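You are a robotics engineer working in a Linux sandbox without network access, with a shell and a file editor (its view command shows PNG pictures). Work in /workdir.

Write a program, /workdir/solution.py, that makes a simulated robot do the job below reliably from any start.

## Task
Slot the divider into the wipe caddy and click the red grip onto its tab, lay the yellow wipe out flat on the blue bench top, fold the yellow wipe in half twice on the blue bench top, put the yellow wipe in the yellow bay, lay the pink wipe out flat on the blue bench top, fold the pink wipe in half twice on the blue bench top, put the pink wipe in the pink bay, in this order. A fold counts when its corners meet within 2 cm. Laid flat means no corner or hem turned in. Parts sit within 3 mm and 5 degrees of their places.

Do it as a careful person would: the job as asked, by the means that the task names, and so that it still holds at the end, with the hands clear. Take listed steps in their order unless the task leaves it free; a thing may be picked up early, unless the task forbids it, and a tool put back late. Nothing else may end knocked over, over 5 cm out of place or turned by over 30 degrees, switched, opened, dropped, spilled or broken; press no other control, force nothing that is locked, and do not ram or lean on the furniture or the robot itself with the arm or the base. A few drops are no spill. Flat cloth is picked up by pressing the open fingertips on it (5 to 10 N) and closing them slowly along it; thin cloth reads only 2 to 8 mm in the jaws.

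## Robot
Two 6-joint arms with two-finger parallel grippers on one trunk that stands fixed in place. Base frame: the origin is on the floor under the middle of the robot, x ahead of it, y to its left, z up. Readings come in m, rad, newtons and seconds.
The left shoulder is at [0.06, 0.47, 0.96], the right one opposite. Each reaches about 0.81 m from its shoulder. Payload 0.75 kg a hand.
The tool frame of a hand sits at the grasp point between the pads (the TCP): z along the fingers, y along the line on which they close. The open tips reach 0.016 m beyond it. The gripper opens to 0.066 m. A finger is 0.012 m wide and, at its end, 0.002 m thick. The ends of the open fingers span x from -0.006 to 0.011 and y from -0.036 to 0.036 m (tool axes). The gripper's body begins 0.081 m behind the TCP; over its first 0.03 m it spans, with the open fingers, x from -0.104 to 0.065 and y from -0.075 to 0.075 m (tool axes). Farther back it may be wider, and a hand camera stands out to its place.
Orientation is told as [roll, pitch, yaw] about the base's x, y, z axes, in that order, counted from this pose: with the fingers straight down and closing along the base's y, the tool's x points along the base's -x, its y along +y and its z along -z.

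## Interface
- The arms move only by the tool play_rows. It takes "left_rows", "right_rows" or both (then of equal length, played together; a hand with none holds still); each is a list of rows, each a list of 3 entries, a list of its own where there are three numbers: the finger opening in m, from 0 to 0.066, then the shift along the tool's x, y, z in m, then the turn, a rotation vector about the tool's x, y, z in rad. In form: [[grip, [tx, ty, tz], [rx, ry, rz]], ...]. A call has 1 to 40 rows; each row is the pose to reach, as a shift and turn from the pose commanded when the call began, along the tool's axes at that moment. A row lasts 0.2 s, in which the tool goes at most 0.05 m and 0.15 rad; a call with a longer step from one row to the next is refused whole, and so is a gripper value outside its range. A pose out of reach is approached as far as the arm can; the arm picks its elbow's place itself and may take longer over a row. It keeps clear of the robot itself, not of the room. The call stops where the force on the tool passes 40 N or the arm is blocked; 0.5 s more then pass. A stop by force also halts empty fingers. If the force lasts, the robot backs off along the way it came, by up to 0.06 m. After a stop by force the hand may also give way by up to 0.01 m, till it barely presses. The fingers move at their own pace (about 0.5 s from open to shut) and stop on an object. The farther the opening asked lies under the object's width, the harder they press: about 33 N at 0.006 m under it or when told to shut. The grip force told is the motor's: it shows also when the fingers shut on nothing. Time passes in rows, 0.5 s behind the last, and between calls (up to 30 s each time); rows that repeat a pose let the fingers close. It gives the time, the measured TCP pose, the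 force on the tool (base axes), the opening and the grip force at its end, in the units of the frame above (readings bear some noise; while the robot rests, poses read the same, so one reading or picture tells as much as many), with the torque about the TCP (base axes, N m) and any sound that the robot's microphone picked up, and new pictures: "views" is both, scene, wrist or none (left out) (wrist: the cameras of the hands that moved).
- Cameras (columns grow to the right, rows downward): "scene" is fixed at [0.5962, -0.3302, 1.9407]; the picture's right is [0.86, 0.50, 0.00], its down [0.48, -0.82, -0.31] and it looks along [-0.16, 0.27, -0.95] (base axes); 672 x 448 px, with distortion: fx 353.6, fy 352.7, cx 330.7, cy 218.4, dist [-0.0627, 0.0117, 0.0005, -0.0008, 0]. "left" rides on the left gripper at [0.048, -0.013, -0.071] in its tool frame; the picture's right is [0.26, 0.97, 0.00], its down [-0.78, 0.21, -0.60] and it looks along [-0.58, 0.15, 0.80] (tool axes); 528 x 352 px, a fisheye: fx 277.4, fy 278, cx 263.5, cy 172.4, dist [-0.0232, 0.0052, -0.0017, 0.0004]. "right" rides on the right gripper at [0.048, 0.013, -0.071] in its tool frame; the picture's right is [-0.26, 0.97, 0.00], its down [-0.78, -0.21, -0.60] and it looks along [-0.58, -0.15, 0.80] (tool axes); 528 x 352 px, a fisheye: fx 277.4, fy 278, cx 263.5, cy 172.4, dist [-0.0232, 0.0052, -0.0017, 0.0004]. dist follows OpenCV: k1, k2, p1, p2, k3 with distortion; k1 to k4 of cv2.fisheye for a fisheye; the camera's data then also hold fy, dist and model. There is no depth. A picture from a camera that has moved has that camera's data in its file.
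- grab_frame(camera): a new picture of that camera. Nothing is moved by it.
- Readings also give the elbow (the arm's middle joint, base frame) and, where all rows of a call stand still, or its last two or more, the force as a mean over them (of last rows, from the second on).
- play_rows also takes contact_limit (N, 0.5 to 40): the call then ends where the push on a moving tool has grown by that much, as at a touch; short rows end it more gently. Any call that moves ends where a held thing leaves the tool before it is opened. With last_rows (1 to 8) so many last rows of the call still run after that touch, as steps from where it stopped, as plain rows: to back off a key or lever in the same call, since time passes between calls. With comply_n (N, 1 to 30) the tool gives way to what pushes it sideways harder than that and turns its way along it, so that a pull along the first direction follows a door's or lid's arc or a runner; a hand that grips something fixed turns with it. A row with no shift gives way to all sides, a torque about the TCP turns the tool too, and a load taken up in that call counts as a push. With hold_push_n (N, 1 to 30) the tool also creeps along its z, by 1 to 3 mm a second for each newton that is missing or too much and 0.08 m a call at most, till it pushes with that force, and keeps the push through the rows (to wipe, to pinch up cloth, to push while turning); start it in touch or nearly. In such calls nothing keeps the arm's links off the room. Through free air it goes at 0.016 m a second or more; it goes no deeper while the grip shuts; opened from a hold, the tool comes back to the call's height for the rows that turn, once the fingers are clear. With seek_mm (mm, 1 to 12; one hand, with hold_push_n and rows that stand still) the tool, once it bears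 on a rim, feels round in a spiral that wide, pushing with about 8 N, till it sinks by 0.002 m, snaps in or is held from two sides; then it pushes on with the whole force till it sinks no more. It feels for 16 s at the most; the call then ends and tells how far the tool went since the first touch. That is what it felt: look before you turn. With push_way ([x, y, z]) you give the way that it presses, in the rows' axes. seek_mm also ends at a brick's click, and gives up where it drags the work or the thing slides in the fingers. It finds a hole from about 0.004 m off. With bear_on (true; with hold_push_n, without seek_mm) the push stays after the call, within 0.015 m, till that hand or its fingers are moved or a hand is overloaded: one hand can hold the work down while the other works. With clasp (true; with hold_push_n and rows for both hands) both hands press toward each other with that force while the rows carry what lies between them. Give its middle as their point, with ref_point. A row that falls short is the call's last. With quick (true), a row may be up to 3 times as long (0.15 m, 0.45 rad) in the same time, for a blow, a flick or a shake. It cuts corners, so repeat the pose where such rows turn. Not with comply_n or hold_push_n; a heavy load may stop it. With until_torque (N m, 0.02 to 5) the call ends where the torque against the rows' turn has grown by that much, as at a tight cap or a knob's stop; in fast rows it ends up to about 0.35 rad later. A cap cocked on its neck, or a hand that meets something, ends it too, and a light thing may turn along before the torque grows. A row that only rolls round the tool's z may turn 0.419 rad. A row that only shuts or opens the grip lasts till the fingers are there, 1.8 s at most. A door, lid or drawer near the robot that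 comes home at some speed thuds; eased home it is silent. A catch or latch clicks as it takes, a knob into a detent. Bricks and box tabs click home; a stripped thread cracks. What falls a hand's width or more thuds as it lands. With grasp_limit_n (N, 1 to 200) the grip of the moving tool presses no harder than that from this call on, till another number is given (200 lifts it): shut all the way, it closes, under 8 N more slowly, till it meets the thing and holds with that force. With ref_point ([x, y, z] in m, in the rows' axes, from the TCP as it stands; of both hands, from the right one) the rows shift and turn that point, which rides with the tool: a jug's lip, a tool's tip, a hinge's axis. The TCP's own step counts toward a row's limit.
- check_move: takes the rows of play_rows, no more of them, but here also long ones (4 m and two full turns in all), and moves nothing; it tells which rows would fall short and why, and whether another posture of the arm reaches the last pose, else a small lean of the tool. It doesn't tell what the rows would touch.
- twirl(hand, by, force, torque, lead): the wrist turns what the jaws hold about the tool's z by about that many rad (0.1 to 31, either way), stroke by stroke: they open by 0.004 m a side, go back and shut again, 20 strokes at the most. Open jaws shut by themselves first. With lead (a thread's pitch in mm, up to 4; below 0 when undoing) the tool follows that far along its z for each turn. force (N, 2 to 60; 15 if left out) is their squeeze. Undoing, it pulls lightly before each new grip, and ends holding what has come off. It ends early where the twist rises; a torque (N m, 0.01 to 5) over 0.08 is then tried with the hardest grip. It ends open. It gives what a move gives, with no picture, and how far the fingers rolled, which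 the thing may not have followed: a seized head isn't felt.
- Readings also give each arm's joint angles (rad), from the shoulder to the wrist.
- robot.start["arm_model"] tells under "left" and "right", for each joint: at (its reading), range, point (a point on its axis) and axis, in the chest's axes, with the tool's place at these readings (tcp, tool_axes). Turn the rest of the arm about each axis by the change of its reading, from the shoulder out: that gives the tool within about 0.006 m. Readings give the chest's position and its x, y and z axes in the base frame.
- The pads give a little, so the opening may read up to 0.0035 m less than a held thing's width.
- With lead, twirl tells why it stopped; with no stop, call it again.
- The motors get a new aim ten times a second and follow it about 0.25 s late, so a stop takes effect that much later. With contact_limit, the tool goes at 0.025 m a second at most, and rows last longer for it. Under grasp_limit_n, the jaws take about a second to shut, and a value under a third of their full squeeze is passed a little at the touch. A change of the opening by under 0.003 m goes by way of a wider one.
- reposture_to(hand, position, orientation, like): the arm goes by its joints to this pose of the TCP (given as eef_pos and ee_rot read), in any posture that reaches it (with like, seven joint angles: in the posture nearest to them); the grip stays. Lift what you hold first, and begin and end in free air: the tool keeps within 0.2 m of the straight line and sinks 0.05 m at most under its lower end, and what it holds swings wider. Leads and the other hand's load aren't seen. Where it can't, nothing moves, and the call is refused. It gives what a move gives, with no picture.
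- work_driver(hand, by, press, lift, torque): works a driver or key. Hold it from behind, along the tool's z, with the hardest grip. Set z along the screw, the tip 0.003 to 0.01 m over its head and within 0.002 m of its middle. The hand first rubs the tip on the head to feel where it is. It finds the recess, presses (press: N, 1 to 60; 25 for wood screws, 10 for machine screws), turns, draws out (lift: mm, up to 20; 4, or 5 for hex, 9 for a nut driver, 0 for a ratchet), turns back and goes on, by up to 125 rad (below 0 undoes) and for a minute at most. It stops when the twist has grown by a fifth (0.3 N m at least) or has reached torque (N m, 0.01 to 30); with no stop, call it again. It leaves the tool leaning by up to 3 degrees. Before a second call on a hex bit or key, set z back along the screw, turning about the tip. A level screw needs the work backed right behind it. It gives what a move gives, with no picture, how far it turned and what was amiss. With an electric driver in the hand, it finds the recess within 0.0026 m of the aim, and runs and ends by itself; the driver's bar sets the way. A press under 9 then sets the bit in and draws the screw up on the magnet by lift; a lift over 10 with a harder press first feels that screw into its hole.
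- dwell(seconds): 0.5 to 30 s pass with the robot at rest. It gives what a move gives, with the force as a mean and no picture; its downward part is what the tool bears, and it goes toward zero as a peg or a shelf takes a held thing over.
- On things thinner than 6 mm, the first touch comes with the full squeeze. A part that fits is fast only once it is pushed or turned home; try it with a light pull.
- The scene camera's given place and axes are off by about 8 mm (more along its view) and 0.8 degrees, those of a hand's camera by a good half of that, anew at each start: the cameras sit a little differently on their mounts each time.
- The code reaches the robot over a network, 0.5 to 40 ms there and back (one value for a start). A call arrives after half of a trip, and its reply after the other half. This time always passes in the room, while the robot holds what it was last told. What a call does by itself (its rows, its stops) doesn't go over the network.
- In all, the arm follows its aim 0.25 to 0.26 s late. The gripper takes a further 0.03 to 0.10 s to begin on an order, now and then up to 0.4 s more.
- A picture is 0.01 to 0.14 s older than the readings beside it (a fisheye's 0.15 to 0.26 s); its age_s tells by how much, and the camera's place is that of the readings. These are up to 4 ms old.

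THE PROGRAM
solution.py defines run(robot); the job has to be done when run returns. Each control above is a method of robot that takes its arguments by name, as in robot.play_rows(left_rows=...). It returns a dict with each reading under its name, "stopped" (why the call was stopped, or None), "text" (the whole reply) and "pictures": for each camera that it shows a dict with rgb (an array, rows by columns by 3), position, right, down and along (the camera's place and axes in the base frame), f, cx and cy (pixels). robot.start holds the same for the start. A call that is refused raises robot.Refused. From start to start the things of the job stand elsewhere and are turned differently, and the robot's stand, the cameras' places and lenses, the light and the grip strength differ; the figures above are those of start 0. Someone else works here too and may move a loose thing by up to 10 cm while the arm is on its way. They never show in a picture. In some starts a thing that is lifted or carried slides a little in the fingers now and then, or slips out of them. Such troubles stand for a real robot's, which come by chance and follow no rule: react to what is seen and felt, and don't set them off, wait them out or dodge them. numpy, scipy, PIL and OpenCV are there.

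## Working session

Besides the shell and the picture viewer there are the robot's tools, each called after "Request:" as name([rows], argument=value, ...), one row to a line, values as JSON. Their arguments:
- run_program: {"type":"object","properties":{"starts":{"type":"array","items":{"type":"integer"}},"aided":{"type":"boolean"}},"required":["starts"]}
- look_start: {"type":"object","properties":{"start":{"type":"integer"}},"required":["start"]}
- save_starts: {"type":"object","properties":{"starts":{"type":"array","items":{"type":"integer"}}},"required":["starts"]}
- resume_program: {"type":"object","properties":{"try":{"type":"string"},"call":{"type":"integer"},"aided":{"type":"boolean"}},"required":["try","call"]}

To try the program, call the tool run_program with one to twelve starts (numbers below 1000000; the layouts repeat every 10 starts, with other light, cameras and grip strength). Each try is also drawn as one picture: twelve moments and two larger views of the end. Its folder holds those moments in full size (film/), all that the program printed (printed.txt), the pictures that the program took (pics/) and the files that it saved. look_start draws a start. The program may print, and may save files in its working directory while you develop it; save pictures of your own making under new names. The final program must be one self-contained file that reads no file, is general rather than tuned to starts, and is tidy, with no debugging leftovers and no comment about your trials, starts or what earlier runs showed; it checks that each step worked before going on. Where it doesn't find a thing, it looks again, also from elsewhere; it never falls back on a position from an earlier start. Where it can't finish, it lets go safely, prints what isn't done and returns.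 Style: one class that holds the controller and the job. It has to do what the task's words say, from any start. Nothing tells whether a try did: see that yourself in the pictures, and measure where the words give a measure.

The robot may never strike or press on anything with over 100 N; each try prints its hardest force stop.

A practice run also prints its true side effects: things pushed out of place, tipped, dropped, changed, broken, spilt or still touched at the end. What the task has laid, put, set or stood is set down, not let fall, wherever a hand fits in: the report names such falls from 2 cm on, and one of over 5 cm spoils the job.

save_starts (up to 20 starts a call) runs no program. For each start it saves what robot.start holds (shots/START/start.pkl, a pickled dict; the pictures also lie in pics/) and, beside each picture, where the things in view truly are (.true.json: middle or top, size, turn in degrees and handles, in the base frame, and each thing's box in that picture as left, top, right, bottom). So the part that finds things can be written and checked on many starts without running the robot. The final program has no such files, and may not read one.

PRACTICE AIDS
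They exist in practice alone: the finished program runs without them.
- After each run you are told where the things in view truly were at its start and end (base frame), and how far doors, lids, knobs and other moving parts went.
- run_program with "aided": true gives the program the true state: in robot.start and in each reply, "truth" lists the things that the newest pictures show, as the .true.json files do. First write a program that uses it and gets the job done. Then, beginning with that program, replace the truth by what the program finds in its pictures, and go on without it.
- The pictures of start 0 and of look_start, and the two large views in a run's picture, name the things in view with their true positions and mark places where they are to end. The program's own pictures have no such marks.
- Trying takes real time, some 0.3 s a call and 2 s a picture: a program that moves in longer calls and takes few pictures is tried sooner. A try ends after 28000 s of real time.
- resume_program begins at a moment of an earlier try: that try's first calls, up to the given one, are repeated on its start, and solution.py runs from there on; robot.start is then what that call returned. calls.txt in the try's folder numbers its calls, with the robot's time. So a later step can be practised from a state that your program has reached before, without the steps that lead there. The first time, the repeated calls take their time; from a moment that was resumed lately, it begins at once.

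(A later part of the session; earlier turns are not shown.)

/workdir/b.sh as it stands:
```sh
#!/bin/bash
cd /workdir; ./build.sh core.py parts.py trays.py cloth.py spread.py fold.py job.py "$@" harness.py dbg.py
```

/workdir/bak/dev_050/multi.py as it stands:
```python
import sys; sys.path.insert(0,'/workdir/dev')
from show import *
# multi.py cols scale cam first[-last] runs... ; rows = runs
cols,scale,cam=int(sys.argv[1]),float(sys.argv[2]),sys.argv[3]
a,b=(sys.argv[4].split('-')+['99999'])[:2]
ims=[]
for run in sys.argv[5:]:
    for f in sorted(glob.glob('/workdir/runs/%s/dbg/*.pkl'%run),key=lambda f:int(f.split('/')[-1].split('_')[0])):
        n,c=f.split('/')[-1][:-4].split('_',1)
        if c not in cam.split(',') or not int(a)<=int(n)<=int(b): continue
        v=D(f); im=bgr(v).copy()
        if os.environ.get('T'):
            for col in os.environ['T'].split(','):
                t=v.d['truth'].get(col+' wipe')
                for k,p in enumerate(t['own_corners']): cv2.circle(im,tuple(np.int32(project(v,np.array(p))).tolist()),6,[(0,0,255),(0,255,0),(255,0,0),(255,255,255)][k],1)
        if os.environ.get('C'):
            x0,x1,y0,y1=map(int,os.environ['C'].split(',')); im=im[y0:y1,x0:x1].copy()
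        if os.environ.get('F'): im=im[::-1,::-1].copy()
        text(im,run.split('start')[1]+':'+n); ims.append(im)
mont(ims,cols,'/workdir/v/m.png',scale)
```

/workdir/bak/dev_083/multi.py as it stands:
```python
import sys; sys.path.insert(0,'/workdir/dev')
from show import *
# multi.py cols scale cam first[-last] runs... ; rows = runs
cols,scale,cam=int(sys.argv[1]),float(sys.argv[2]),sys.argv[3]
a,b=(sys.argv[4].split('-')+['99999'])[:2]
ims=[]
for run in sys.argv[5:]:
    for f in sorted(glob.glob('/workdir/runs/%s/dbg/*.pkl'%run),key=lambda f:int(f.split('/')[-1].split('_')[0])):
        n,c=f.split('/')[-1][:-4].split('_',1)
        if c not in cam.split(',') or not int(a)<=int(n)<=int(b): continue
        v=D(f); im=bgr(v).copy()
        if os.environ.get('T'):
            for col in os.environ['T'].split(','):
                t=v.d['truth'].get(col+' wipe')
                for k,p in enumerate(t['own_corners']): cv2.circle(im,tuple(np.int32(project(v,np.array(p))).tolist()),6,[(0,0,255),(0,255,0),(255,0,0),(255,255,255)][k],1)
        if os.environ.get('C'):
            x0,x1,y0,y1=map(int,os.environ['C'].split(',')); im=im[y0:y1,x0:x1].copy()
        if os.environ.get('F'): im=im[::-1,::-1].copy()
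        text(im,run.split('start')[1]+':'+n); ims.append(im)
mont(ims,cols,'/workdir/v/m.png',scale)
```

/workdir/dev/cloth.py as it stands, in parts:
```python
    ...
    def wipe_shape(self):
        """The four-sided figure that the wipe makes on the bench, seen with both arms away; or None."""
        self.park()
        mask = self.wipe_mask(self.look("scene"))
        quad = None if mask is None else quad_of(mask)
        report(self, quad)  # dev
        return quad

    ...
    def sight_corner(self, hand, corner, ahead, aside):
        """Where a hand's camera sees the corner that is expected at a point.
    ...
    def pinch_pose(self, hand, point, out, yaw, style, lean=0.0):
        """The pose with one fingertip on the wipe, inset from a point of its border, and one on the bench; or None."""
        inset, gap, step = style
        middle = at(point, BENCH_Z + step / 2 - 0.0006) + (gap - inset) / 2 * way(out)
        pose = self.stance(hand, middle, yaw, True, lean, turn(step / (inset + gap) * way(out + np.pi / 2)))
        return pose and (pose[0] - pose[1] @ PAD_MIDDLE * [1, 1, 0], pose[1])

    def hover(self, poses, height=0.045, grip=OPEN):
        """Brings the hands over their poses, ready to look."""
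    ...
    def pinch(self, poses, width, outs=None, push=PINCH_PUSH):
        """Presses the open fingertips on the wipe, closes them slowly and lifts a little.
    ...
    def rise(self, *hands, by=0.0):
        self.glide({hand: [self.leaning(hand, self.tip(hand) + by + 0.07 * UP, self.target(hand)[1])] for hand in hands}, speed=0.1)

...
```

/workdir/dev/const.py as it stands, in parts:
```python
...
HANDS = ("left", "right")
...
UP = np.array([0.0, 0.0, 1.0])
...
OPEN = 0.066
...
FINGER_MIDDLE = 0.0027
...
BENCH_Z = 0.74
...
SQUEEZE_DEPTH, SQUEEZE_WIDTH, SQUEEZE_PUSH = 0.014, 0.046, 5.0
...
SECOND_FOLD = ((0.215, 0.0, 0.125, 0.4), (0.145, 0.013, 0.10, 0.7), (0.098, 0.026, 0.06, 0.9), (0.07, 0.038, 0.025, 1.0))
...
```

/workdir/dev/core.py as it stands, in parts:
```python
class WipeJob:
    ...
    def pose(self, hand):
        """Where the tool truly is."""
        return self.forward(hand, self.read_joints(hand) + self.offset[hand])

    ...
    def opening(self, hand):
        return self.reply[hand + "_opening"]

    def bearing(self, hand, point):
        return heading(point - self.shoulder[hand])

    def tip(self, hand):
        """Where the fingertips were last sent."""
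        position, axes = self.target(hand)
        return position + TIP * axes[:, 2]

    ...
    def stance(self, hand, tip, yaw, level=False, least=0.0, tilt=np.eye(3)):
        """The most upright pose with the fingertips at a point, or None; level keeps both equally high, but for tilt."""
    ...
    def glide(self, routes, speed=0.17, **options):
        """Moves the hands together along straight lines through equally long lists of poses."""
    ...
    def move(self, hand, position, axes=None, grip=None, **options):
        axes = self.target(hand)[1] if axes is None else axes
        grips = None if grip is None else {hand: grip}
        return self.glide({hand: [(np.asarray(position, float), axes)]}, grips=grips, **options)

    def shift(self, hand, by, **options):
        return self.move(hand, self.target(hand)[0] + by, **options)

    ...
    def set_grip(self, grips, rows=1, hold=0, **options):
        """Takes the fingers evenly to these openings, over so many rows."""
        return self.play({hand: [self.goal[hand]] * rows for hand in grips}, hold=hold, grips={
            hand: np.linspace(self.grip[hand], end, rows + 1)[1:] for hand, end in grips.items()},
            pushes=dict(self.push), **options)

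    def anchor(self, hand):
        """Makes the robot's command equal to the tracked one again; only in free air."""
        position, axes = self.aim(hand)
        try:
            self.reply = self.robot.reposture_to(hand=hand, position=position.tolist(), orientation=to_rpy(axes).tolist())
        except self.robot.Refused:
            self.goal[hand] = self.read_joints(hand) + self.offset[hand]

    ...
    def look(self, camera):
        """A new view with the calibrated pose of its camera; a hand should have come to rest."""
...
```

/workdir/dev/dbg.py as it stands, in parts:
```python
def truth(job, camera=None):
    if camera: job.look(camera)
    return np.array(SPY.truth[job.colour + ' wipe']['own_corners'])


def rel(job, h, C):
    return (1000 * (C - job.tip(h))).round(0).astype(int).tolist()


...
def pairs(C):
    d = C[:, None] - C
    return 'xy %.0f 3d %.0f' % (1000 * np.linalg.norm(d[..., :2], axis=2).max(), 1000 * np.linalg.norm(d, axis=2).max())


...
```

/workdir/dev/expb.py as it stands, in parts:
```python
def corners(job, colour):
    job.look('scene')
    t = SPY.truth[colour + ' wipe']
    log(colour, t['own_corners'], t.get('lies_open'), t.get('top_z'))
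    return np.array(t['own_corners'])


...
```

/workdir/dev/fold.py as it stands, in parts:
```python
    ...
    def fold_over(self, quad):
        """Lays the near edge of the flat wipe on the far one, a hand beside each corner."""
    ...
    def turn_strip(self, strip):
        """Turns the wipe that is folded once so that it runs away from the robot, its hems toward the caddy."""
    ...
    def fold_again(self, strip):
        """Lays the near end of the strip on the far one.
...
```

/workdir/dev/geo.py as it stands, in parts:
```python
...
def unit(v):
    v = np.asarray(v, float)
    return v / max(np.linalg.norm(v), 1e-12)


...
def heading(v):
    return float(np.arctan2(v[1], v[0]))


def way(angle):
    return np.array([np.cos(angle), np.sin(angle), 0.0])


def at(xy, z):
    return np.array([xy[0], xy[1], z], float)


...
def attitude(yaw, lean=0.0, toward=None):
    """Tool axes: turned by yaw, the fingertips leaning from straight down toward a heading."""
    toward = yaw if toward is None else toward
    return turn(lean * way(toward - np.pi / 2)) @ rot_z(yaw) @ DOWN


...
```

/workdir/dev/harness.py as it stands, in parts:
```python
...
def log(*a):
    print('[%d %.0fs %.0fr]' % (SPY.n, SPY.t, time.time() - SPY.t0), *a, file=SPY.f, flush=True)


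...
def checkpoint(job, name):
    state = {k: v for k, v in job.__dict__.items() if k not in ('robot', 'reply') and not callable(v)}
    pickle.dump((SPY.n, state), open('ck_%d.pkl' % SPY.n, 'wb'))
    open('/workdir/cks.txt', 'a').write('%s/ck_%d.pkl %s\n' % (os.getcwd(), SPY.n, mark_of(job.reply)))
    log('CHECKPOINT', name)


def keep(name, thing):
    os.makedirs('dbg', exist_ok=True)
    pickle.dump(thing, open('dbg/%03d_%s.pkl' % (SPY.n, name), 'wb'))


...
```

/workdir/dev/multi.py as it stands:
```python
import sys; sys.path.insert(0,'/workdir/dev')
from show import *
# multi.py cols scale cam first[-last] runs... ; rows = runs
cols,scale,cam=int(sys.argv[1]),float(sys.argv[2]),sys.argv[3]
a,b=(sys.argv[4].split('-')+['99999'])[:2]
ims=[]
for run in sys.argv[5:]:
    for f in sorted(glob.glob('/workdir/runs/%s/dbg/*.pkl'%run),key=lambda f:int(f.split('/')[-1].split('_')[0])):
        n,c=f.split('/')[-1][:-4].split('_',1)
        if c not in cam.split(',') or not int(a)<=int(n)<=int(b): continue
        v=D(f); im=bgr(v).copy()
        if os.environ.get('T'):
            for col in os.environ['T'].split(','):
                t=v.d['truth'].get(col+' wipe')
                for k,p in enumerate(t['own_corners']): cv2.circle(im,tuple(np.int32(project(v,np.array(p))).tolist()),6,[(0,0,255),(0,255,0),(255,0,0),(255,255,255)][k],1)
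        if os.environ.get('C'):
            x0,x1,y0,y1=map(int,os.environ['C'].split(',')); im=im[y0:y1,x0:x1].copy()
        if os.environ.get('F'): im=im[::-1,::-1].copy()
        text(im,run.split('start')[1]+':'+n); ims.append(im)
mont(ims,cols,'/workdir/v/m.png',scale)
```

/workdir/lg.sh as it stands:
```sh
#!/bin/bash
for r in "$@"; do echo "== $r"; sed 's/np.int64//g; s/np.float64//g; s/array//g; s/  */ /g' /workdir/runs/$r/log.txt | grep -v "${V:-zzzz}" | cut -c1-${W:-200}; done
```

View /workdir/v/m.png

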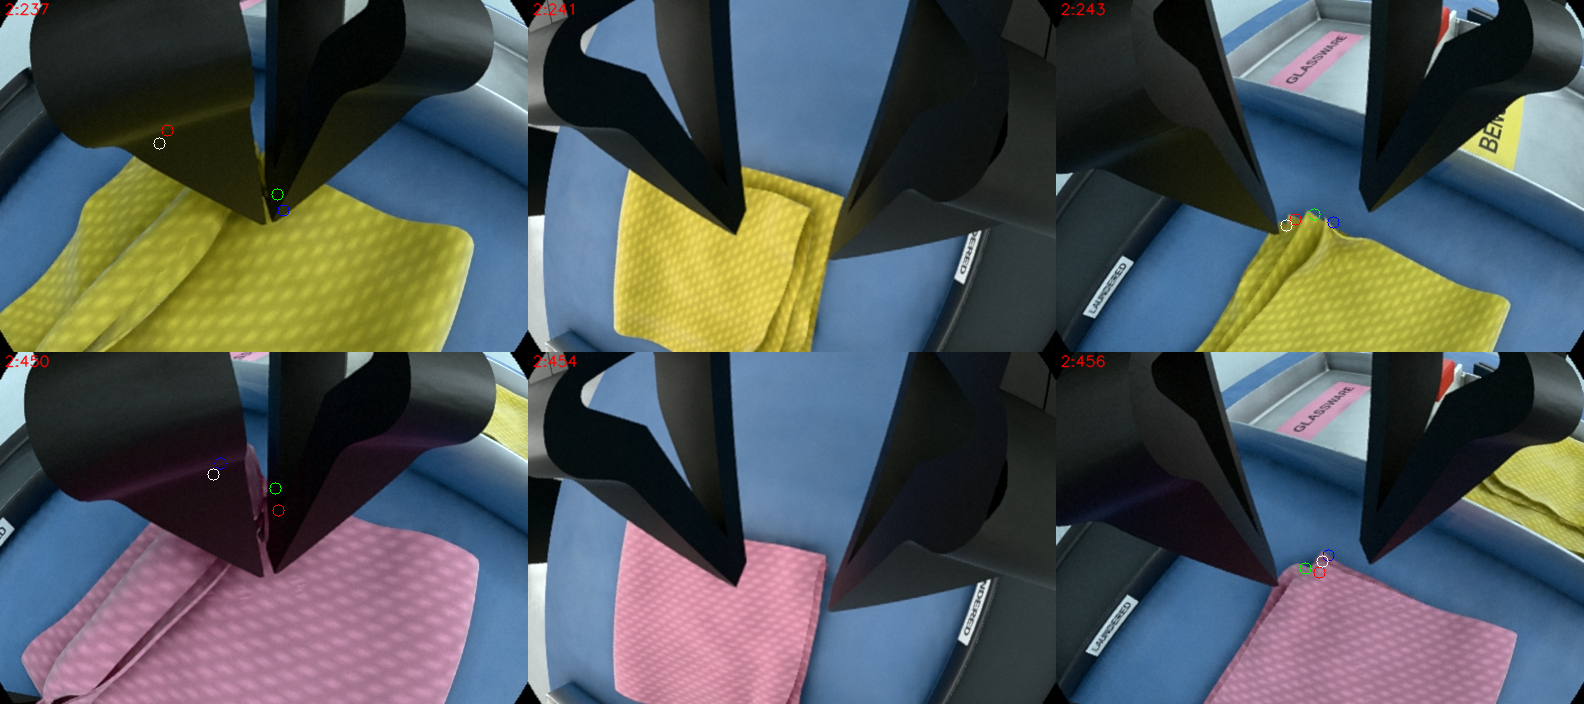

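```bash
cd /workdir; for r in $(ls runs | awk -F_ '$1>=66 && $1<=85'); do a=$(stat -c %Y runs/$r/solution.py); b=$(stat -c %Y runs/$r/log.txt); echo "$r $(date -d @$a +%H:%M) total $((b-a)) own $(tail -n 40 runs/$r/log.txt | grep -o '^\[[0-9]* [0-9]*s [0-9]*r' | tail -1) $(head -1 runs/$r/log.txt | cut -c1-90 | sed 's/.workdir.runs.//')"; done
```

```text
066_start1 03:56 total 51 own [133 249s 49r [0 225s 0r] resumed ['057_start1/ck_122.pkl'] (np.float64(0.0002000000000000
067_start1 03:57 total 77 own [143 265s 28r [0 249s 0r] resumed ['066_start1/ck_133.pkl'] (np.float64(9.999999999998899e
068_start1 04:00 total 80 own [162 281s 79r [0 249s 0r] resumed ['066_start1/ck_133.pkl'] (np.float64(9.999999999998899e
069_start1 04:03 total 67 own [135 249s 66r [0 225s 0r] resumed ['057_start1/ck_122.pkl'] (np.float64(0.0002000000000000
070_start1 04:06 total 213 own [158 312s 212r [0 225s 0r] resumed ['057_start1/ck_122.pkl'] (np.float64(0.0002000000000000
071_start1 04:11 total 49 own [159 271s 48r [0 249s 0r] resumed ['066_start1/ck_133.pkl'] (np.float64(9.999999999998899e
072_start1 04:14 total 49 own [159 273s 49r [0 249s 0r] resumed ['066_start1/ck_133.pkl'] (np.float64(9.999999999998899e
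073_start1 04:15 total 45 own [159 272s 44r [0 249s 0r] resumed ['066_start1/ck_133.pkl'] (np.float64(9.999999999998899e
074_start1 04:17 total 28 own [147 266s 28r [0 249s 0r] resumed ['066_start1/ck_133.pkl'] (np.float64(9.999999999998899e
075_start1 04:19 total 44 own [147 269s 43r [0 249s 0r] resumed ['066_start1/ck_133.pkl'] (np.float64(9.999999999998899e
076_start1 04:24 total 112 own [169 295s 110r [0 249s 0r] resumed ['066_start1/ck_133.pkl'] (np.float64(9.999999999998899e
077_start1 04:28 total 154 own [169 292s 153r [0 249s 0r] resumed ['066_start1/ck_133.pkl'] (np.float64(9.999999999998899e
078_start1 04:32 total 133 own [173 302s 132r [0 249s 0r] resumed ['066_start1/ck_133.pkl'] (np.float64(9.999999999998899e
079_start1 04:36 total 136 own [171 302s 135r [0 249s 0r] resumed ['066_start1/ck_133.pkl'] (np.float64(9.999999999998899e
080_start1 04:40 total 74 own [153 286s 73r [0 249s 0r] resumed ['066_start1/ck_133.pkl'] (np.float64(9.999999999998899e
081_start1 04:45 total 145 own [170 297s 144r [0 249s 0r] resumed ['066_start1/ck_133.pkl'] (np.float64(9.999999999998899e
082_start1 04:49 total 155 own [170 297s 75r [0 274s 0r] resumed ['081_start1/ck_149.pkl'] (np.float64(0.0002999999999999
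083_start1 04:52 total 143 own [194 328s 141r [0 274s 0r] resumed ['081_start1/ck_149.pkl'] (np.float64(0.0002000000000000
084_start1 05:01 total 1687 own [238 484s 1686r [25 57s 78r] steady True
084_start2 05:01 total 1042 own [121 298s 1041r [25 57s 77r] steady True
084_start5 05:01 total 1401 own [125 325s 1400r [25 56s 85r] steady True
084_start8 05:01 total 1336 own [155 382s 1334r [25 56s 79r] steady True
085_start8 05:45 total 687 own [114 238s 143r [0 177s 0r] resumed ['084_start8/ck_81.pkl'] (np.float64(0.00020000000000008
```

```bash
cd /workdir; cat > dev/expn.py <<'E'

def tell(job, name, cam='right'):
    C = truth(job, cam); t = SPY.truth[job.colour + ' wipe']
    log(name, (1000 * (C - [*C[np.argmin(C[:, 2]), :2], BENCH_Z])).round().astype(int).tolist(), pairs(C), 'top', round(1000 * (t['top_z'] - BENCH_Z)))


def iron(self, hand, point, ahead, run=((0.002, 0.04), (0.002, 0.028), (0.012, 0.007)), push=5.0, width=OPEN, first=True):
    poses = [self.stance(hand, at(point, BENCH_Z + z) + s * way(ahead), ahead + np.pi * (np.cos(ahead - self.bearing(hand, point)) < 0), True) for s, z in run]
    if first: self.hover({hand: poses[0]}, 0.02, width)
    else: self.glide({hand: [(poses[0][0] + 0.01 * UP, poses[0][1])]}, grips={hand: width})
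    self.glide({hand: poses[:2]}, speed=0.08)
    self.glide({hand: poses[2:]}, speed=0.04, pushes={hand: push}, hold=2)
    log('ironed', (1000 * (self.pose(hand)[0] - poses[-1][0])).round(1))
    self.shift(hand, 0.05 * UP, speed=0.1, hold=2)
    tell(self, 'iron', hand)
E
cat > cmd.txt <<'E'
q = job.wipe_shape(); tell(job, 'before', 'scene')
job.fold_over(q); q = job.wipe_shape()
job.turn_strip(q); q = job.wipe_shape()
job.fold_again(q); q = job.wipe_shape()
a, b = q.corners[0], q.corners[3]; ahead = heading(b - a) - np.pi / 2
iron(job, 'right', (a + b) / 2, ahead)
iron(job, 'right', a + 0.045 * unit(b - a), ahead, first=False)
iron(job, 'right', b - 0.045 * unit(b - a), ahead, first=False)
q = job.wipe_shape()
E
./b.sh expn.py
```

```text
(no output)
```

Request:
resume_program(try="086_start2", call=177, aided=true)

```text
start 2: the program ran to its end; ended at 424 s after 52 calls; force stops 0; side effects: wp pink tub was pushed out of place; wp yellow is still touched; picture: runs/087_start2/film.png
truly, at the start (base frame, m): divider middle [0.445, -0.375, 0.779], turned -23.0 degrees; red grip middle [0.424, -0.472, 0.751], turned 1.0 degrees; yellow wipe middle [0.394, 0.458, 0.766], its own corners [[0.377, 0.579, 0.747], [0.38, 0.465, 0.745], [0.498, 0.38, 0.771], [0.34, 0.498, 0.751]], 19% lying open; blue bench top top [0.56, 0.1, 0.74], turned -90.0 degrees; yellow bay top [0.405, -0.2, 0.744], turned -90.0 degrees; pink wipe middle [0.617, 0.46, 0.758], its own corners [[0.64, 0.537, 0.741], [0.575, 0.464, 0.741], [0.584, 0.322, 0.744], [0.732, 0.508, 0.741]], 32% lying open; pink bay top [0.605, -0.2, 0.744], turned -90.0 degrees; white wash tray middle [0.399, 0.481, 0.752], turned -102.0 degrees; black wash tray middle [0.465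, 0.099, 0.752], turned -10.0 degrees; wipe caddy middle [0.505, -0.2, 0.76], turned -90.0 degrees
truly, at the end (base frame, m): divider middle [0.506, -0.2, 0.777], turned 90.0 degrees; red grip middle [0.506, -0.2, 0.807], turned 91.0 degrees; yellow wipe middle [0.445, 0.034, 0.745], its own corners [[0.594, -0.026, 0.743], [0.315, -0.04, 0.769], [0.312, -0.045, 0.759], [0.592, -0.027, 0.741]], 48% lying open; blue bench top top [0.56, 0.1, 0.74], turned -90.0 degrees; yellow bay top [0.405, -0.2, 0.744], turned -90.0 degrees; pink wipe middle [0.617, 0.46, 0.758], its own corners [[0.64, 0.537, 0.741], [0.575, 0.464, 0.741], [0.584, 0.322, 0.744], [0.732, 0.508, 0.741]], 32% lying open; pink bay top [0.605, -0.2, 0.744], turned -90.0 degrees; wipe caddy middle [0.505, -0.2, 0.76], turned -90.0 degrees; divider rest middle [0.444, -0.375, 0.752], turned -22.0 degrees; black wash tray middle [0.722, 0.114, 0.752], turned -91.0 degrees; white wash tray middle [0.4, 0.481, 0.752], turned -102.0 degrees
```

```bash
cd /workdir; R=$(ls runs | tail -1); V='trays\|corner \|down \|room\|TEXT' W=200 ./lg.sh $R
```

```text
== 087_start2
[0 328s 0r] resumed ['/workdir/runs/086_start2/ck_177.pkl'] ((0.00020000000000020002), '/workdir/runs/086_start2/ck_177.pkl')
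[178 328s 1r] STATE yellow [[288, 253, 1], [295, -34, 11], [586, -34, 1], [578, 254, 1]] open 0.99 top 11 sides [290, 287, 291, 288] xy 414 3d 414
[178 328s 1r] QUAD ([[298, -41], [585, -37], [582, 249], [294, 249]], 'sides', [287, 287, 288, 291], 'gaps', [7, 4, 2, 5], 'bends', [1, 4, 3, 2])
[179 328s 3r] before [[0, 0, 1], [7, -287, 11], [298, -287, 1], [290, 1, 1]] xy 414 3d 414 top 11
[188 343s 56r] pinched [0.0021, 0.0021]
[197 350s 114r] laid [[[-6, 18, 21], [-5, -249, 19], [22, -260, -19], [8, 27, -19]], [[-8, 253, 21], [-7, -14, 19], [20, -25, -19], [6, 262, -19]]] [([-1., -2., -0.]), ([-2., 1., -4.])]
[205 361s 147r] STATE yellow [[484, 254, 3], [499, -31, 2], [497, -35, 1], [484, 253, 1]] open 0.5 top 12 sides [2, 285, 5, 288] xy 289 3d 289
[205 361s 147r] QUAD ([[360, -44], [500, -38], [488, 254], [345, 243]], 'sides', [140, 292, 143, 288], 'gaps', [2, 4, 4, 3], 'bends', [1, 2, 2, 2])
[205 361s 147r] CHECKPOINT shape
[212 381s 225r] slid {'left': ([6. , 7.1, 1.3]), 'right': ([ 8.5, -3.1, 1.7])}
[215 388s 245r] STATE yellow [[601, -23, 3], [318, -41, 2], [313, -40, 1], [600, -22, 1]] open 0.5 top 12 sides [2, 284, 5, 288] xy 289 3d 289
[215 388s 245r] QUAD ([[317, -40], [608, -23], [591, 121], [306, 101]], 'sides', [291, 145, 285, 141], 'gaps', [5, 5, 5, 3], 'bends', [1, 2, 2, 1])
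[215 388s 245r] CHECKPOINT shape
[225 418s 373r] pinched [0.0025]
[229 424s 410r] pinched [0.0]
[229 424s 410r] Traceback (most recent call last):
 File "solution.py", line 2006, in run
 exec(open('/workdir/cmd.txt').read(), {**globals(), 'job': job, 'start': start})
 ~~~~^^^^^^^^^^^^^^^^^^^^^^^^^^^^^^^^^^^^^^^^^^^^^^^^^^^^^^^^^^^^^^^^^^^^^^^^^^^^
 File "<string>", line 4, in <module>
 File "solution.py", line 1741, in fold_again
 self.pinch({"left": poses["left"]}, SPINE[0] + SPINE[1], {"left": back})
 ~~~~~~~~~~^^^^^^^^^^^^^^^^^^^^^^^^^^^^^^^^^^^^^^^^^^^^^^^^^^^^^^^^^^^^^^
 File "solution.py", line 1384, in pinch
 self.check_hold(*poses)
 ~~~~~~~~~~~~~~~^^^^^^^^
 File "solution.py", line 1388, in check_hold
 raise RuntimeError("the wipe is not in the fingers")
RuntimeError: the wipe is not in the fingers
```

```bash
cd /workdir; V='trays' W=200 ./lg.sh 087_start2 | sed -n '/\[215 /,/Trace/p'; ls runs/087_start2/film; F=1 T=yellow python3 dev/multi.py 3 0.8 right,left 216-230 087_start2; python3 - <<'E'
import cv2,glob,numpy as np
a=cv2.imread('/workdir/v/m.png'); f=sorted(glob.glob('/workdir/runs/087_start2/film/*'))
b=cv2.imread('/workdir/runs/087_start2/film.png'); print(a.shape,b.shape)
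E
```

```text
[215 388s 245r] STATE yellow [[601, -23, 3], [318, -41, 2], [313, -40, 1], [600, -22, 1]] open 0.5 top 12 sides [2, 284, 5, 288] xy 289 3d 289
[215 388s 245r] QUAD ([[317, -40], [608, -23], [591, 121], [306, 101]], 'sides', [291, 145, 285, 141], 'gaps', [5, 5, 5, 3], 'bends', [1, 2, 2, 1])
[215 388s 245r] CHECKPOINT shape
[220 402s 275r] corner left 2 4 truth (2, [8, -145, 1])
[221 402s 277r] corner right 1 1 truth (1, [1, 0, 2])
[221 402s 277r] room 0.03571074283823857
[222 404s 283r] down {'right': ([-0.2, -1.6, 0.7], (0.0))}
[225 418s 373r] pinched [0.0025]
[226 420s 383r] down {'left': ([0.7, -1.5, 2.8], (0.64))}
[229 424s 410r] pinched [0.0]
[229 424s 410r] Traceback (most recent call last):
00_0s.png
01_30s.png
02_58s.png
03_81s.png
04_107s.png
05_139s.png
06_168s.png
07_217s.png
08_275s.png
09_328s.png
10_361s.png
11_424s.png
(282, 1266, 3) (1000, 1280, 3)
```

View /workdir/v/m.png

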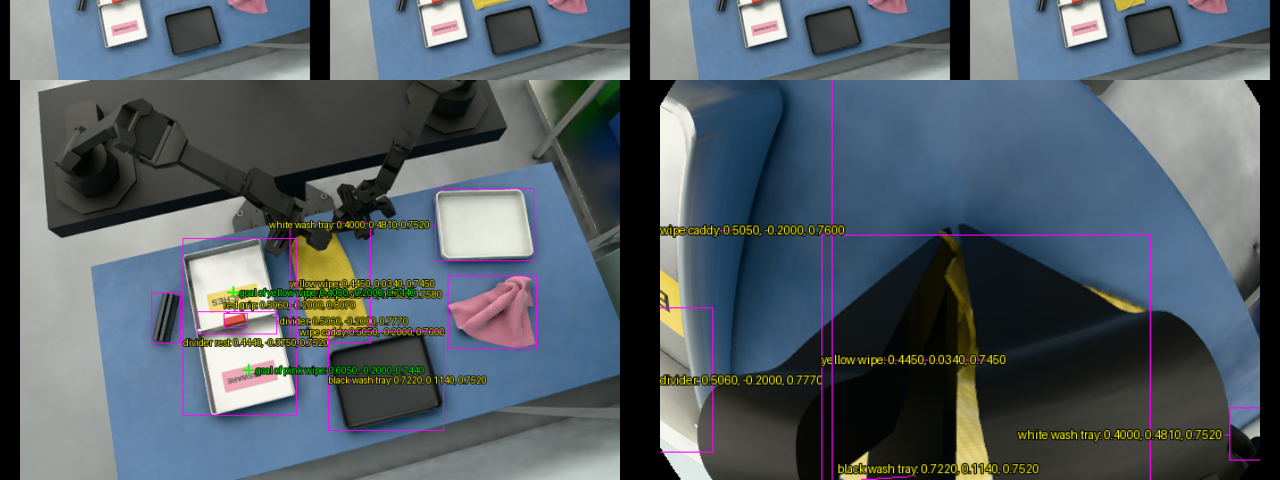

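```bash
cd /workdir; python3 - <<'E'
import cv2,glob,numpy as np
b=cv2.imread('/workdir/runs/087_start2/film.png')
cv2.imwrite('/workdir/v/m.png', b[520:])
E
grep -A25 "^## 22[6-9] " runs/087_start2/texts.txt | grep "##\|left_eef_pos\|left_opening\|stopped\|left_wrist" | cut -c1-120
```

```text
## 226 play_rows
left_eef_pos: [0.3139, 0.0924, 0.755]
left_wrist_force: [-4.6, 4.9, 9.6]
left_opening: 0.037
## 227 play_rows
left_eef_pos: [0.3148, 0.0912, 0.755]
left_wrist_force: [-6.3, 6.6, 9.7]
left_opening: 0.037
## 228 play_rows
left_eef_pos: [0.3291, 0.092, 0.7531]
left_wrist_force: [-6.5, 4.4, 8.8]
left_opening: 0.0
## 229 play_rows
left_eef_pos: [0.3362, 0.0926, 0.7677]
left_wrist_force: [1.1, -2.4, -6.3]
left_opening: 0.0
```

View /workdir/v/m.png

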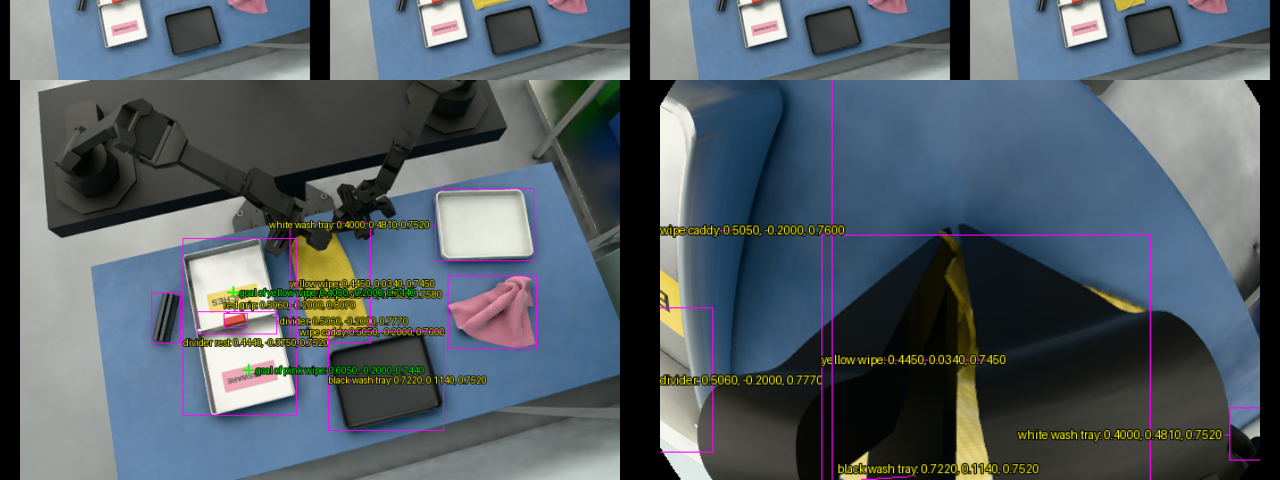

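```bash
cd /workdir; cat >> dev/expn.py <<'E'


def grasp2(self, strip, styles=((0.025, 0.012, 0.006), (0.03, 0.008, 0.0045), (0.045, -0.008, 0.0)), lean=0.0, depth=0.014):
    near = {"right": 0, "left": 3}
    across = unit(strip.corners[3] - strip.corners[0])
    ahead = np.cross(across, UP)
    back, out = heading(-ahead), heading(-ahead - across)
    def right_at(corner):
        pose = self.stance('right', at(corner, BENCH_Z) - depth * way(out), out + np.pi, True, lean)
        return pose[0] - FINGER_MIDDLE * pose[1][:, 0], pose[1]
    def left_at(corner, style):
        return self.pinch_pose('left', corner - 0.02 * across, back, back - np.pi / 2, style, 0.45)
    self.hover({'right': right_at(strip.corners[0]), 'left': left_at(strip.corners[3], styles[0])}, 0.035)
    pose = right_at(self.sight_corner('right', strip.corners[0], -ahead, -across))
    self.pinch({"right": pose}, SQUEEZE_WIDTH, push=SQUEEZE_PUSH)
    log('held', rel(self, 'right', truth(self, 'right')))
    corner = strip.corners[3]
    for style in styles:
        corner = self.sight_corner('left', corner, -ahead, across)
        left = left_at(corner, style)
        try:
            self.pinch({"left": left}, style[0] + style[1], {"left": back})
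            break
        except RuntimeError as e:
            log('MISS', e)
            self.move('left', left[0] + 0.035 * UP, left[1], grip=OPEN, hold=3)
    self.keep = dict(across=across, left=left, right=pose)
    checkpoint(self, 'held')


def carry2(self, table=SECOND_FOLD, end_lean=0.0, opening=0.03):
    across, left = self.keep['across'], self.keep['left']
    ahead = np.cross(across, UP)
    back, out = heading(-ahead), heading(-ahead - across)
    starts = {hand: at(self.tip(hand), BENCH_Z) + (self.tip("right") - self.tip(hand)) @ ahead * ahead for hand in HANDS}
    length = 0.215
    for short, lead, z, share in table:
        self.lead({hand: [starts[hand] + (length - short + lead * (hand == "left")) * ahead + z * UP] for hand in HANDS},
                  {"left": left[1], "right": attitude(out + np.pi - share * np.pi / 2, -share * end_lean)}, speed=0.08, hold=2)
        if short == length:
            length = (self.sight_corner("left", starts["left"] + length * ahead, ahead, across) - starts["left"]) @ ahead
    log('at', self.opening('right'), rel(self, 'right', truth(self, 'right')))
    self.set_grip(dict.fromkeys(HANDS, opening), rows=3, hold=2)
    self.rise(*HANDS, by=0.02 * ahead)
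    self.facing = back
    for hand in HANDS: self.anchor(hand); self.look(hand)
    tell(self, 'folded')
E
cat > cmd.txt <<'E'
q = job.wipe_shape()
grasp2(job, q); carry2(job); q = job.wipe_shape()
a, b = q.corners[0], q.corners[3]; ahead = heading(b - a) - np.pi / 2
iron(job, 'right', (a + b) / 2, ahead)
iron(job, 'right', a + 0.045 * unit(b - a), ahead, first=False)
iron(job, 'right', b - 0.045 * unit(b - a), ahead, first=False)
q = job.wipe_shape()
E
./b.sh expn.py
```

```text
(no output)
```

Request:
resume_program(try="087_start2", call=215, aided=true)

```text
start 2: the program ran to its end; ended at 469 s after 51 calls; force stops 0; side effects: wp pink tub was pushed out of place; picture: runs/088_start2/film.png
truly, at the start (base frame, m): divider middle [0.445, -0.375, 0.779], turned -23.0 degrees; red grip middle [0.424, -0.472, 0.751], turned 1.0 degrees; yellow wipe middle [0.394, 0.458, 0.766], its own corners [[0.377, 0.579, 0.747], [0.38, 0.465, 0.745], [0.498, 0.38, 0.771], [0.34, 0.498, 0.751]], 19% lying open; blue bench top top [0.56, 0.1, 0.74], turned -90.0 degrees; yellow bay top [0.405, -0.2, 0.744], turned -90.0 degrees; pink wipe middle [0.617, 0.46, 0.758], its own corners [[0.64, 0.537, 0.741], [0.575, 0.464, 0.741], [0.584, 0.322, 0.744], [0.732, 0.508, 0.741]], 32% lying open; pink bay top [0.605, -0.2, 0.744], turned -90.0 degrees; white wash tray middle [0.399, 0.481, 0.752], turned -102.0 degrees; black wash tray middle [0.465, 0.099, 0.752], turned -10.0 degrees; wipe caddy middle [0.505, -0.2, 0.76], turned -90.0 degrees
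truly, at the end (base frame, m): divider middle [0.506, -0.2, 0.777], turned 90.0 degrees; red grip middle [0.506, -0.2, 0.807], turned 91.0 degrees; yellow wipe middle [0.467, 0.019, 0.744], its own corners [[0.547, -0.044, 0.742], [0.545, -0.033, 0.754], [0.539, -0.034, 0.762], [0.544, -0.046, 0.741]], 27% lying open; blue bench top top [0.56, 0.1, 0.74], turned -90.0 degrees; yellow bay top [0.405, -0.2, 0.744], turned -90.0 degrees; pink wipe middle [0.617, 0.46, 0.758], its own corners [[0.64, 0.537, 0.741], [0.575, 0.464, 0.741], [0.584, 0.322, 0.744], [0.732, 0.508, 0.741]], 32% lying open; pink bay top [0.605, -0.2, 0.744], turned -90.0 degrees; white wash tray middle [0.4, 0.481, 0.752], turned -102.0 degrees; divider rest middle [0.444, -0.375, 0.752], turned -22.0 degrees
```

```bash
cd /workdir; R=$(ls runs | tail -1); V='trays\|room\|TEXT' W=200 ./lg.sh $R;  F=1 T=yellow python3 dev/multi.py 4 0.7 right,left 230-999 $R
```

```text
== 088_start2
[0 388s 0r] resumed ['/workdir/runs/087_start2/ck_215.pkl'] ((0.000999999999999659), '/workdir/runs/087_start2/ck_215.pkl')
[216 388s 1r] STATE yellow [[601, -23, 3], [318, -41, 2], [313, -40, 1], [600, -22, 1]] open 0.5 top 12 sides [2, 284, 5, 288] xy 289 3d 289
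[216 388s 1r] QUAD ([[317, -40], [607, -23], [591, 121], [306, 101]], 'sides', [291, 145, 286, 141], 'gaps', [5, 5, 5, 3], 'bends', [1, 2, 2, 1])
[221 403s 16r] corner right 1 1 truth (1, [2, -1, 2])
[222 404s 18r] down {'right': ([0.0, -1.9, 0.6], (0.0))}
[224 408s 29r] STOP stopped in row 6 (right hand): the held thing left the tool; the commanded pose is now the measured one
[226 410s 40r] pinched [0.0023]
[227 410s 41r] held [[268, 2, -12], [-6, -1, 27], [-13, -7, 6], [267, 1, -14]]
[228 410s 43r] corner left 6 -5 truth (1, [20, -124, 42])
[229 412s 50r] down {'left': ([4.7, 0.1, 2.7], (0.65))}
[232 417s 72r] pinched [0.0017]
[232 417s 72r] CHECKPOINT held
[234 419s 91r] corner left -4 6 truth (0, [9, -143, 3])
[238 425s 125r] at 0.0021 [[73, -30, -22], [-8, 8, 34], [-14, 18, 14], [70, -31, -24]]
[245 430s 147r] folded [[3, 2, 2], [1, 12, 14], [-6, 11, 23], [0, 0, 1]] xy 13 3d 25 top 23
[247 435s 154r] STATE yellow [[541, -46, 2], [539, -36, 14], [532, -37, 23], [538, -48, 1]] open 0.27 top 23 sides [4, 16, 11, 25] xy 13 3d 25
[247 435s 154r] QUAD ([[400, -69], [544, -47], [520, 102], [377, 76]], 'sides', [146, 151, 145, 147], 'gaps', [2, 2, 10, 4], 'bends', [1, 2, 1, 1])
[247 435s 154r] CHECKPOINT shape
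[251 446s 170r] ironed [-4.8 1. -3. ]
[253 448s 177r] iron [[3, 1, 2], [2, 12, 14], [-4, 12, 22], [0, 0, 1]] xy 13 3d 25 top 22
[256 451s 184r] ironed [-3.5 1.3 -3.7]
[258 452s 189r] iron [[3, 2, 2], [1, 13, 14], [-5, 12, 22], [0, 0, 1]] xy 13 3d 25 top 22
[261 456s 195r] ironed [-6.9 0.6 -4.9]
[263 457s 199r] iron [[3, 2, 2], [1, 13, 14], [-5, 12, 22], [0, 0, 1]] xy 13 3d 25 top 22
[266 469s 215r] STATE yellow [[547, -44, 2], [545, -33, 14], [539, -34, 22], [544, -46, 1]] open 0.27 top 22 sides [4, 16, 10, 25] xy 13 3d 25
[266 469s 215r] QUAD ([[406, -61], [550, -45], [533, 105], [388, 85]], 'sides', [145, 151, 146, 147], 'gaps', [2, 3, 9, 4], 'bends', [1, 1, 1, 1])
[266 469s 215r] CHECKPOINT shape
```

View /workdir/v/m.png

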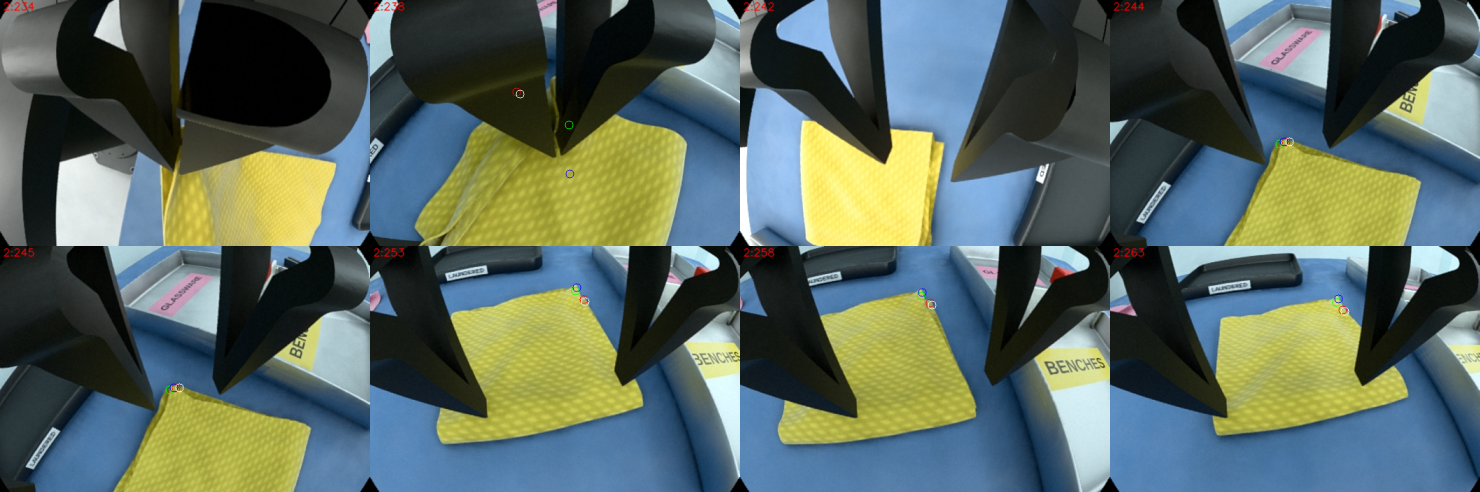

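```bash
cd /workdir; cat >> dev/expn.py <<'E'


def finish2(job, pats=True):
    q = job.wipe_shape()
    a, b = q.corners[0], q.corners[3]; ahead = heading(b - a) - np.pi / 2
    iron(job, 'right', a + 0.05 * unit(b - a), ahead)
    return q
E
cat > cmd.txt <<'E'
carry2(job, ((0.215, 0.0, 0.125, 0.4), (0.155, 0.013, 0.105, 0.5), (0.115, 0.026, 0.075, 0.5)))
finish2(job)
E
./b.sh expn.py
```

```text
(no output)
```

Request:
resume_program(try="088_start2", call=232, aided=true)

```text
start 2: the program ran to its end; ended at 444 s after 20 calls; force stops 0; side effects: wp pink tub was pushed out of place; picture: runs/089_start2/film.png
truly, at the start (base frame, m): divider middle [0.445, -0.375, 0.779], turned -23.0 degrees; red grip middle [0.424, -0.472, 0.751], turned 1.0 degrees; yellow wipe middle [0.394, 0.458, 0.766], its own corners [[0.377, 0.579, 0.747], [0.38, 0.465, 0.745], [0.498, 0.38, 0.771], [0.34, 0.498, 0.751]], 19% lying open; blue bench top top [0.56, 0.1, 0.74], turned -90.0 degrees; yellow bay top [0.405, -0.2, 0.744], turned -90.0 degrees; pink wipe middle [0.617, 0.46, 0.758], its own corners [[0.64, 0.537, 0.741], [0.575, 0.464, 0.741], [0.584, 0.322, 0.744], [0.732, 0.508, 0.741]], 32% lying open; pink bay top [0.605, -0.2, 0.744], turned -90.0 degrees; white wash tray middle [0.399, 0.481, 0.752], turned -102.0 degrees; black wash tray middle [0.465, 0.099, 0.752], turned -10.0 degrees; wipe caddy middle [0.505, -0.2, 0.76], turned -90.0 degrees
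truly, at the end (base frame, m): divider middle [0.506, -0.2, 0.777], turned 90.0 degrees; red grip middle [0.506, -0.2, 0.807], turned 91.0 degrees; yellow wipe middle [0.447, 0.016, 0.745], its own corners [[0.545, -0.042, 0.743], [0.478, -0.041, 0.775], [0.436, -0.037, 0.76], [0.542, -0.043, 0.741]], 29% lying open; blue bench top top [0.56, 0.1, 0.74], turned -90.0 degrees; yellow bay top [0.405, -0.2, 0.744], turned -90.0 degrees; pink wipe middle [0.617, 0.46, 0.758], its own corners [[0.64, 0.537, 0.741], [0.575, 0.464, 0.741], [0.584, 0.322, 0.744], [0.732, 0.508, 0.741]], 32% lying open; pink bay top [0.605, -0.2, 0.744], turned -90.0 degrees; wipe caddy middle [0.505, -0.2, 0.76], turned -90.0 degrees; white wash tray middle [0.4, 0.481, 0.752], turned -102.0 degrees; divider rest middle [0.444, -0.375, 0.752], turned -22.0 degrees; black wash tray middle [0.722, 0.114, 0.752], turned -91.0 degrees
```

```bash
cd /workdir; cat > cmd.txt <<'E'
carry2(job, ((0.215, 0.0, 0.125, 0.5), (0.145, 0.013, 0.10, 1.0), (0.098, 0.026, 0.06, 1.3), (0.07, 0.038, 0.035, 1.45)))
finish2(job)
E
```

```text
(no output)
```

Request:
resume_program(try="088_start2", call=232, aided=true)

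```text
start 2: the program ran to its end; ended at 448 s after 21 calls; force stops 0; side effects: wp pink tub was pushed out of place; picture: runs/090_start2/film.png
truly, at the start (base frame, m): divider middle [0.445, -0.375, 0.779], turned -23.0 degrees; red grip middle [0.424, -0.472, 0.751], turned 1.0 degrees; yellow wipe middle [0.394, 0.458, 0.766], its own corners [[0.377, 0.579, 0.747], [0.38, 0.465, 0.745], [0.498, 0.38, 0.771], [0.34, 0.498, 0.751]], 19% lying open; blue bench top top [0.56, 0.1, 0.74], turned -90.0 degrees; yellow bay top [0.405, -0.2, 0.744], turned -90.0 degrees; pink wipe middle [0.617, 0.46, 0.758], its own corners [[0.64, 0.537, 0.741], [0.575, 0.464, 0.741], [0.584, 0.322, 0.744], [0.732, 0.508, 0.741]], 32% lying open; pink bay top [0.605, -0.2, 0.744], turned -90.0 degrees; white wash tray middle [0.399, 0.481, 0.752], turned -102.0 degrees; black wash tray middle [0.465, 0.099, 0.752], turned -10.0 degrees; wipe caddy middle [0.505, -0.2, 0.76], turned -90.0 degrees
truly, at the end (base frame, m): divider middle [0.506, -0.2, 0.777], turned 90.0 degrees; red grip middle [0.506, -0.2, 0.807], turned 91.0 degrees; yellow wipe middle [0.466, 0.015, 0.746], its own corners [[0.549, -0.043, 0.743], [0.542, -0.031, 0.752], [0.523, -0.04, 0.78], [0.546, -0.045, 0.741]], 26% lying open; blue bench top top [0.56, 0.1, 0.74], turned -90.0 degrees; yellow bay top [0.405, -0.2, 0.744], turned -90.0 degrees; pink wipe middle [0.617, 0.46, 0.758], its own corners [[0.64, 0.537, 0.741], [0.575, 0.464, 0.741], [0.584, 0.322, 0.744], [0.732, 0.508, 0.741]], 32% lying open; pink bay top [0.605, -0.2, 0.744], turned -90.0 degrees; wipe caddy middle [0.505, -0.2, 0.76], turned -90.0 degrees; white wash tray middle [0.4, 0.481, 0.752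], turned -102.0 degrees; black wash tray middle [0.722, 0.114, 0.752], turned -91.0 degrees; divider rest middle [0.444, -0.375, 0.752], turned -22.0 degrees
```

```bash
cd /workdir; cat > cmd.txt <<'E'
q = job.wipe_shape(); c, out = q.corners[1], q.outs[1]
for inset, push, hold in ((0.014, 6.0, 2), (0.014, 18.0, 35), (0.028, 12.0, 5)):
    pose = job.stance('right', at(c, BENCH_Z + 0.006) - inset * way(out), out)
    if inset == 0.014 and push == 6: job.hover({'right': pose}, 0.045, 0.0)
    job.move('right', pose[0] + 0.035 * UP, pose[1])
    job.glide({'right': [pose]}, pushes={'right': push}, speed=0.06, hold=hold)
    job.shift('right', 0.04 * UP, speed=0.1, hold=2); tell(job, 'pat %s %s' % (inset, push))
poses = [job.stance('right', at(c, BENCH_Z + z) - s * way(out), out) for s, z in ((0.045, 0.04), (0.045, 0.008), (0.01, 0.005), (-0.008, 0.002))]
job.glide({'right': poses[:2]}, speed=0.08)
job.glide({'right': poses[2:]}, pushes={'right': 1.5}, speed=0.04, hold=1)
job.shift('right', 0.04 * UP, speed=0.1, hold=2); tell(job, 'stroke')
E
```

```text
(no output)
```

Request:
resume_program(try="088_start2", call=247, aided=true)

```text
start 2: the program ran to its end; ended at 478 s after 21 calls; force stops 0; side effects: wp pink tub was pushed out of place; picture: runs/091_start2/film.png
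truly, at the start (base frame, m): divider middle [0.445, -0.375, 0.779], turned -23.0 degrees; red grip middle [0.424, -0.472, 0.751], turned 1.0 degrees; yellow wipe middle [0.394, 0.458, 0.766], its own corners [[0.377, 0.579, 0.747], [0.38, 0.465, 0.745], [0.498, 0.38, 0.771], [0.34, 0.498, 0.751]], 19% lying open; blue bench top top [0.56, 0.1, 0.74], turned -90.0 degrees; yellow bay top [0.405, -0.2, 0.744], turned -90.0 degrees; pink wipe middle [0.617, 0.46, 0.758], its own corners [[0.64, 0.537, 0.741], [0.575, 0.464, 0.741], [0.584, 0.322, 0.744], [0.732, 0.508, 0.741]], 32% lying open; pink bay top [0.605, -0.2, 0.744], turned -90.0 degrees; white wash tray middle [0.399, 0.481, 0.752], turned -102.0 degrees; black wash tray middle [0.465, 0.099, 0.752], turned -10.0 degrees; wipe caddy middle [0.505, -0.2, 0.76], turned -90.0 degrees
truly, at the end (base frame, m): divider middle [0.506, -0.2, 0.777], turned 90.0 degrees; red grip middle [0.506, -0.2, 0.807], turned 91.0 degrees; yellow wipe middle [0.504, -0.003, 0.744], its own corners [[0.594, -0.052, 0.742], [0.592, -0.04, 0.75], [0.588, -0.046, 0.753], [0.591, -0.054, 0.741]], 27% lying open; blue bench top top [0.56, 0.1, 0.74], turned -90.0 degrees; yellow bay top [0.405, -0.2, 0.744], turned -90.0 degrees; pink wipe middle [0.617, 0.46, 0.758], its own corners [[0.64, 0.537, 0.741], [0.575, 0.464, 0.741], [0.584, 0.322, 0.744], [0.732, 0.508, 0.741]], 32% lying open; pink bay top [0.605, -0.2, 0.744], turned -90.0 degrees; wipe caddy middle [0.505, -0.2, 0.76], turned -90.0 degrees; black wash tray middle [0.722, 0.114, 0.752], turned -91.0 degrees; divider rest middle [0.444, -0.375, 0.752], turned -22.0 degrees; white wash tray middle [0.4, 0.481, 0.752], turned -102.0 degrees
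```

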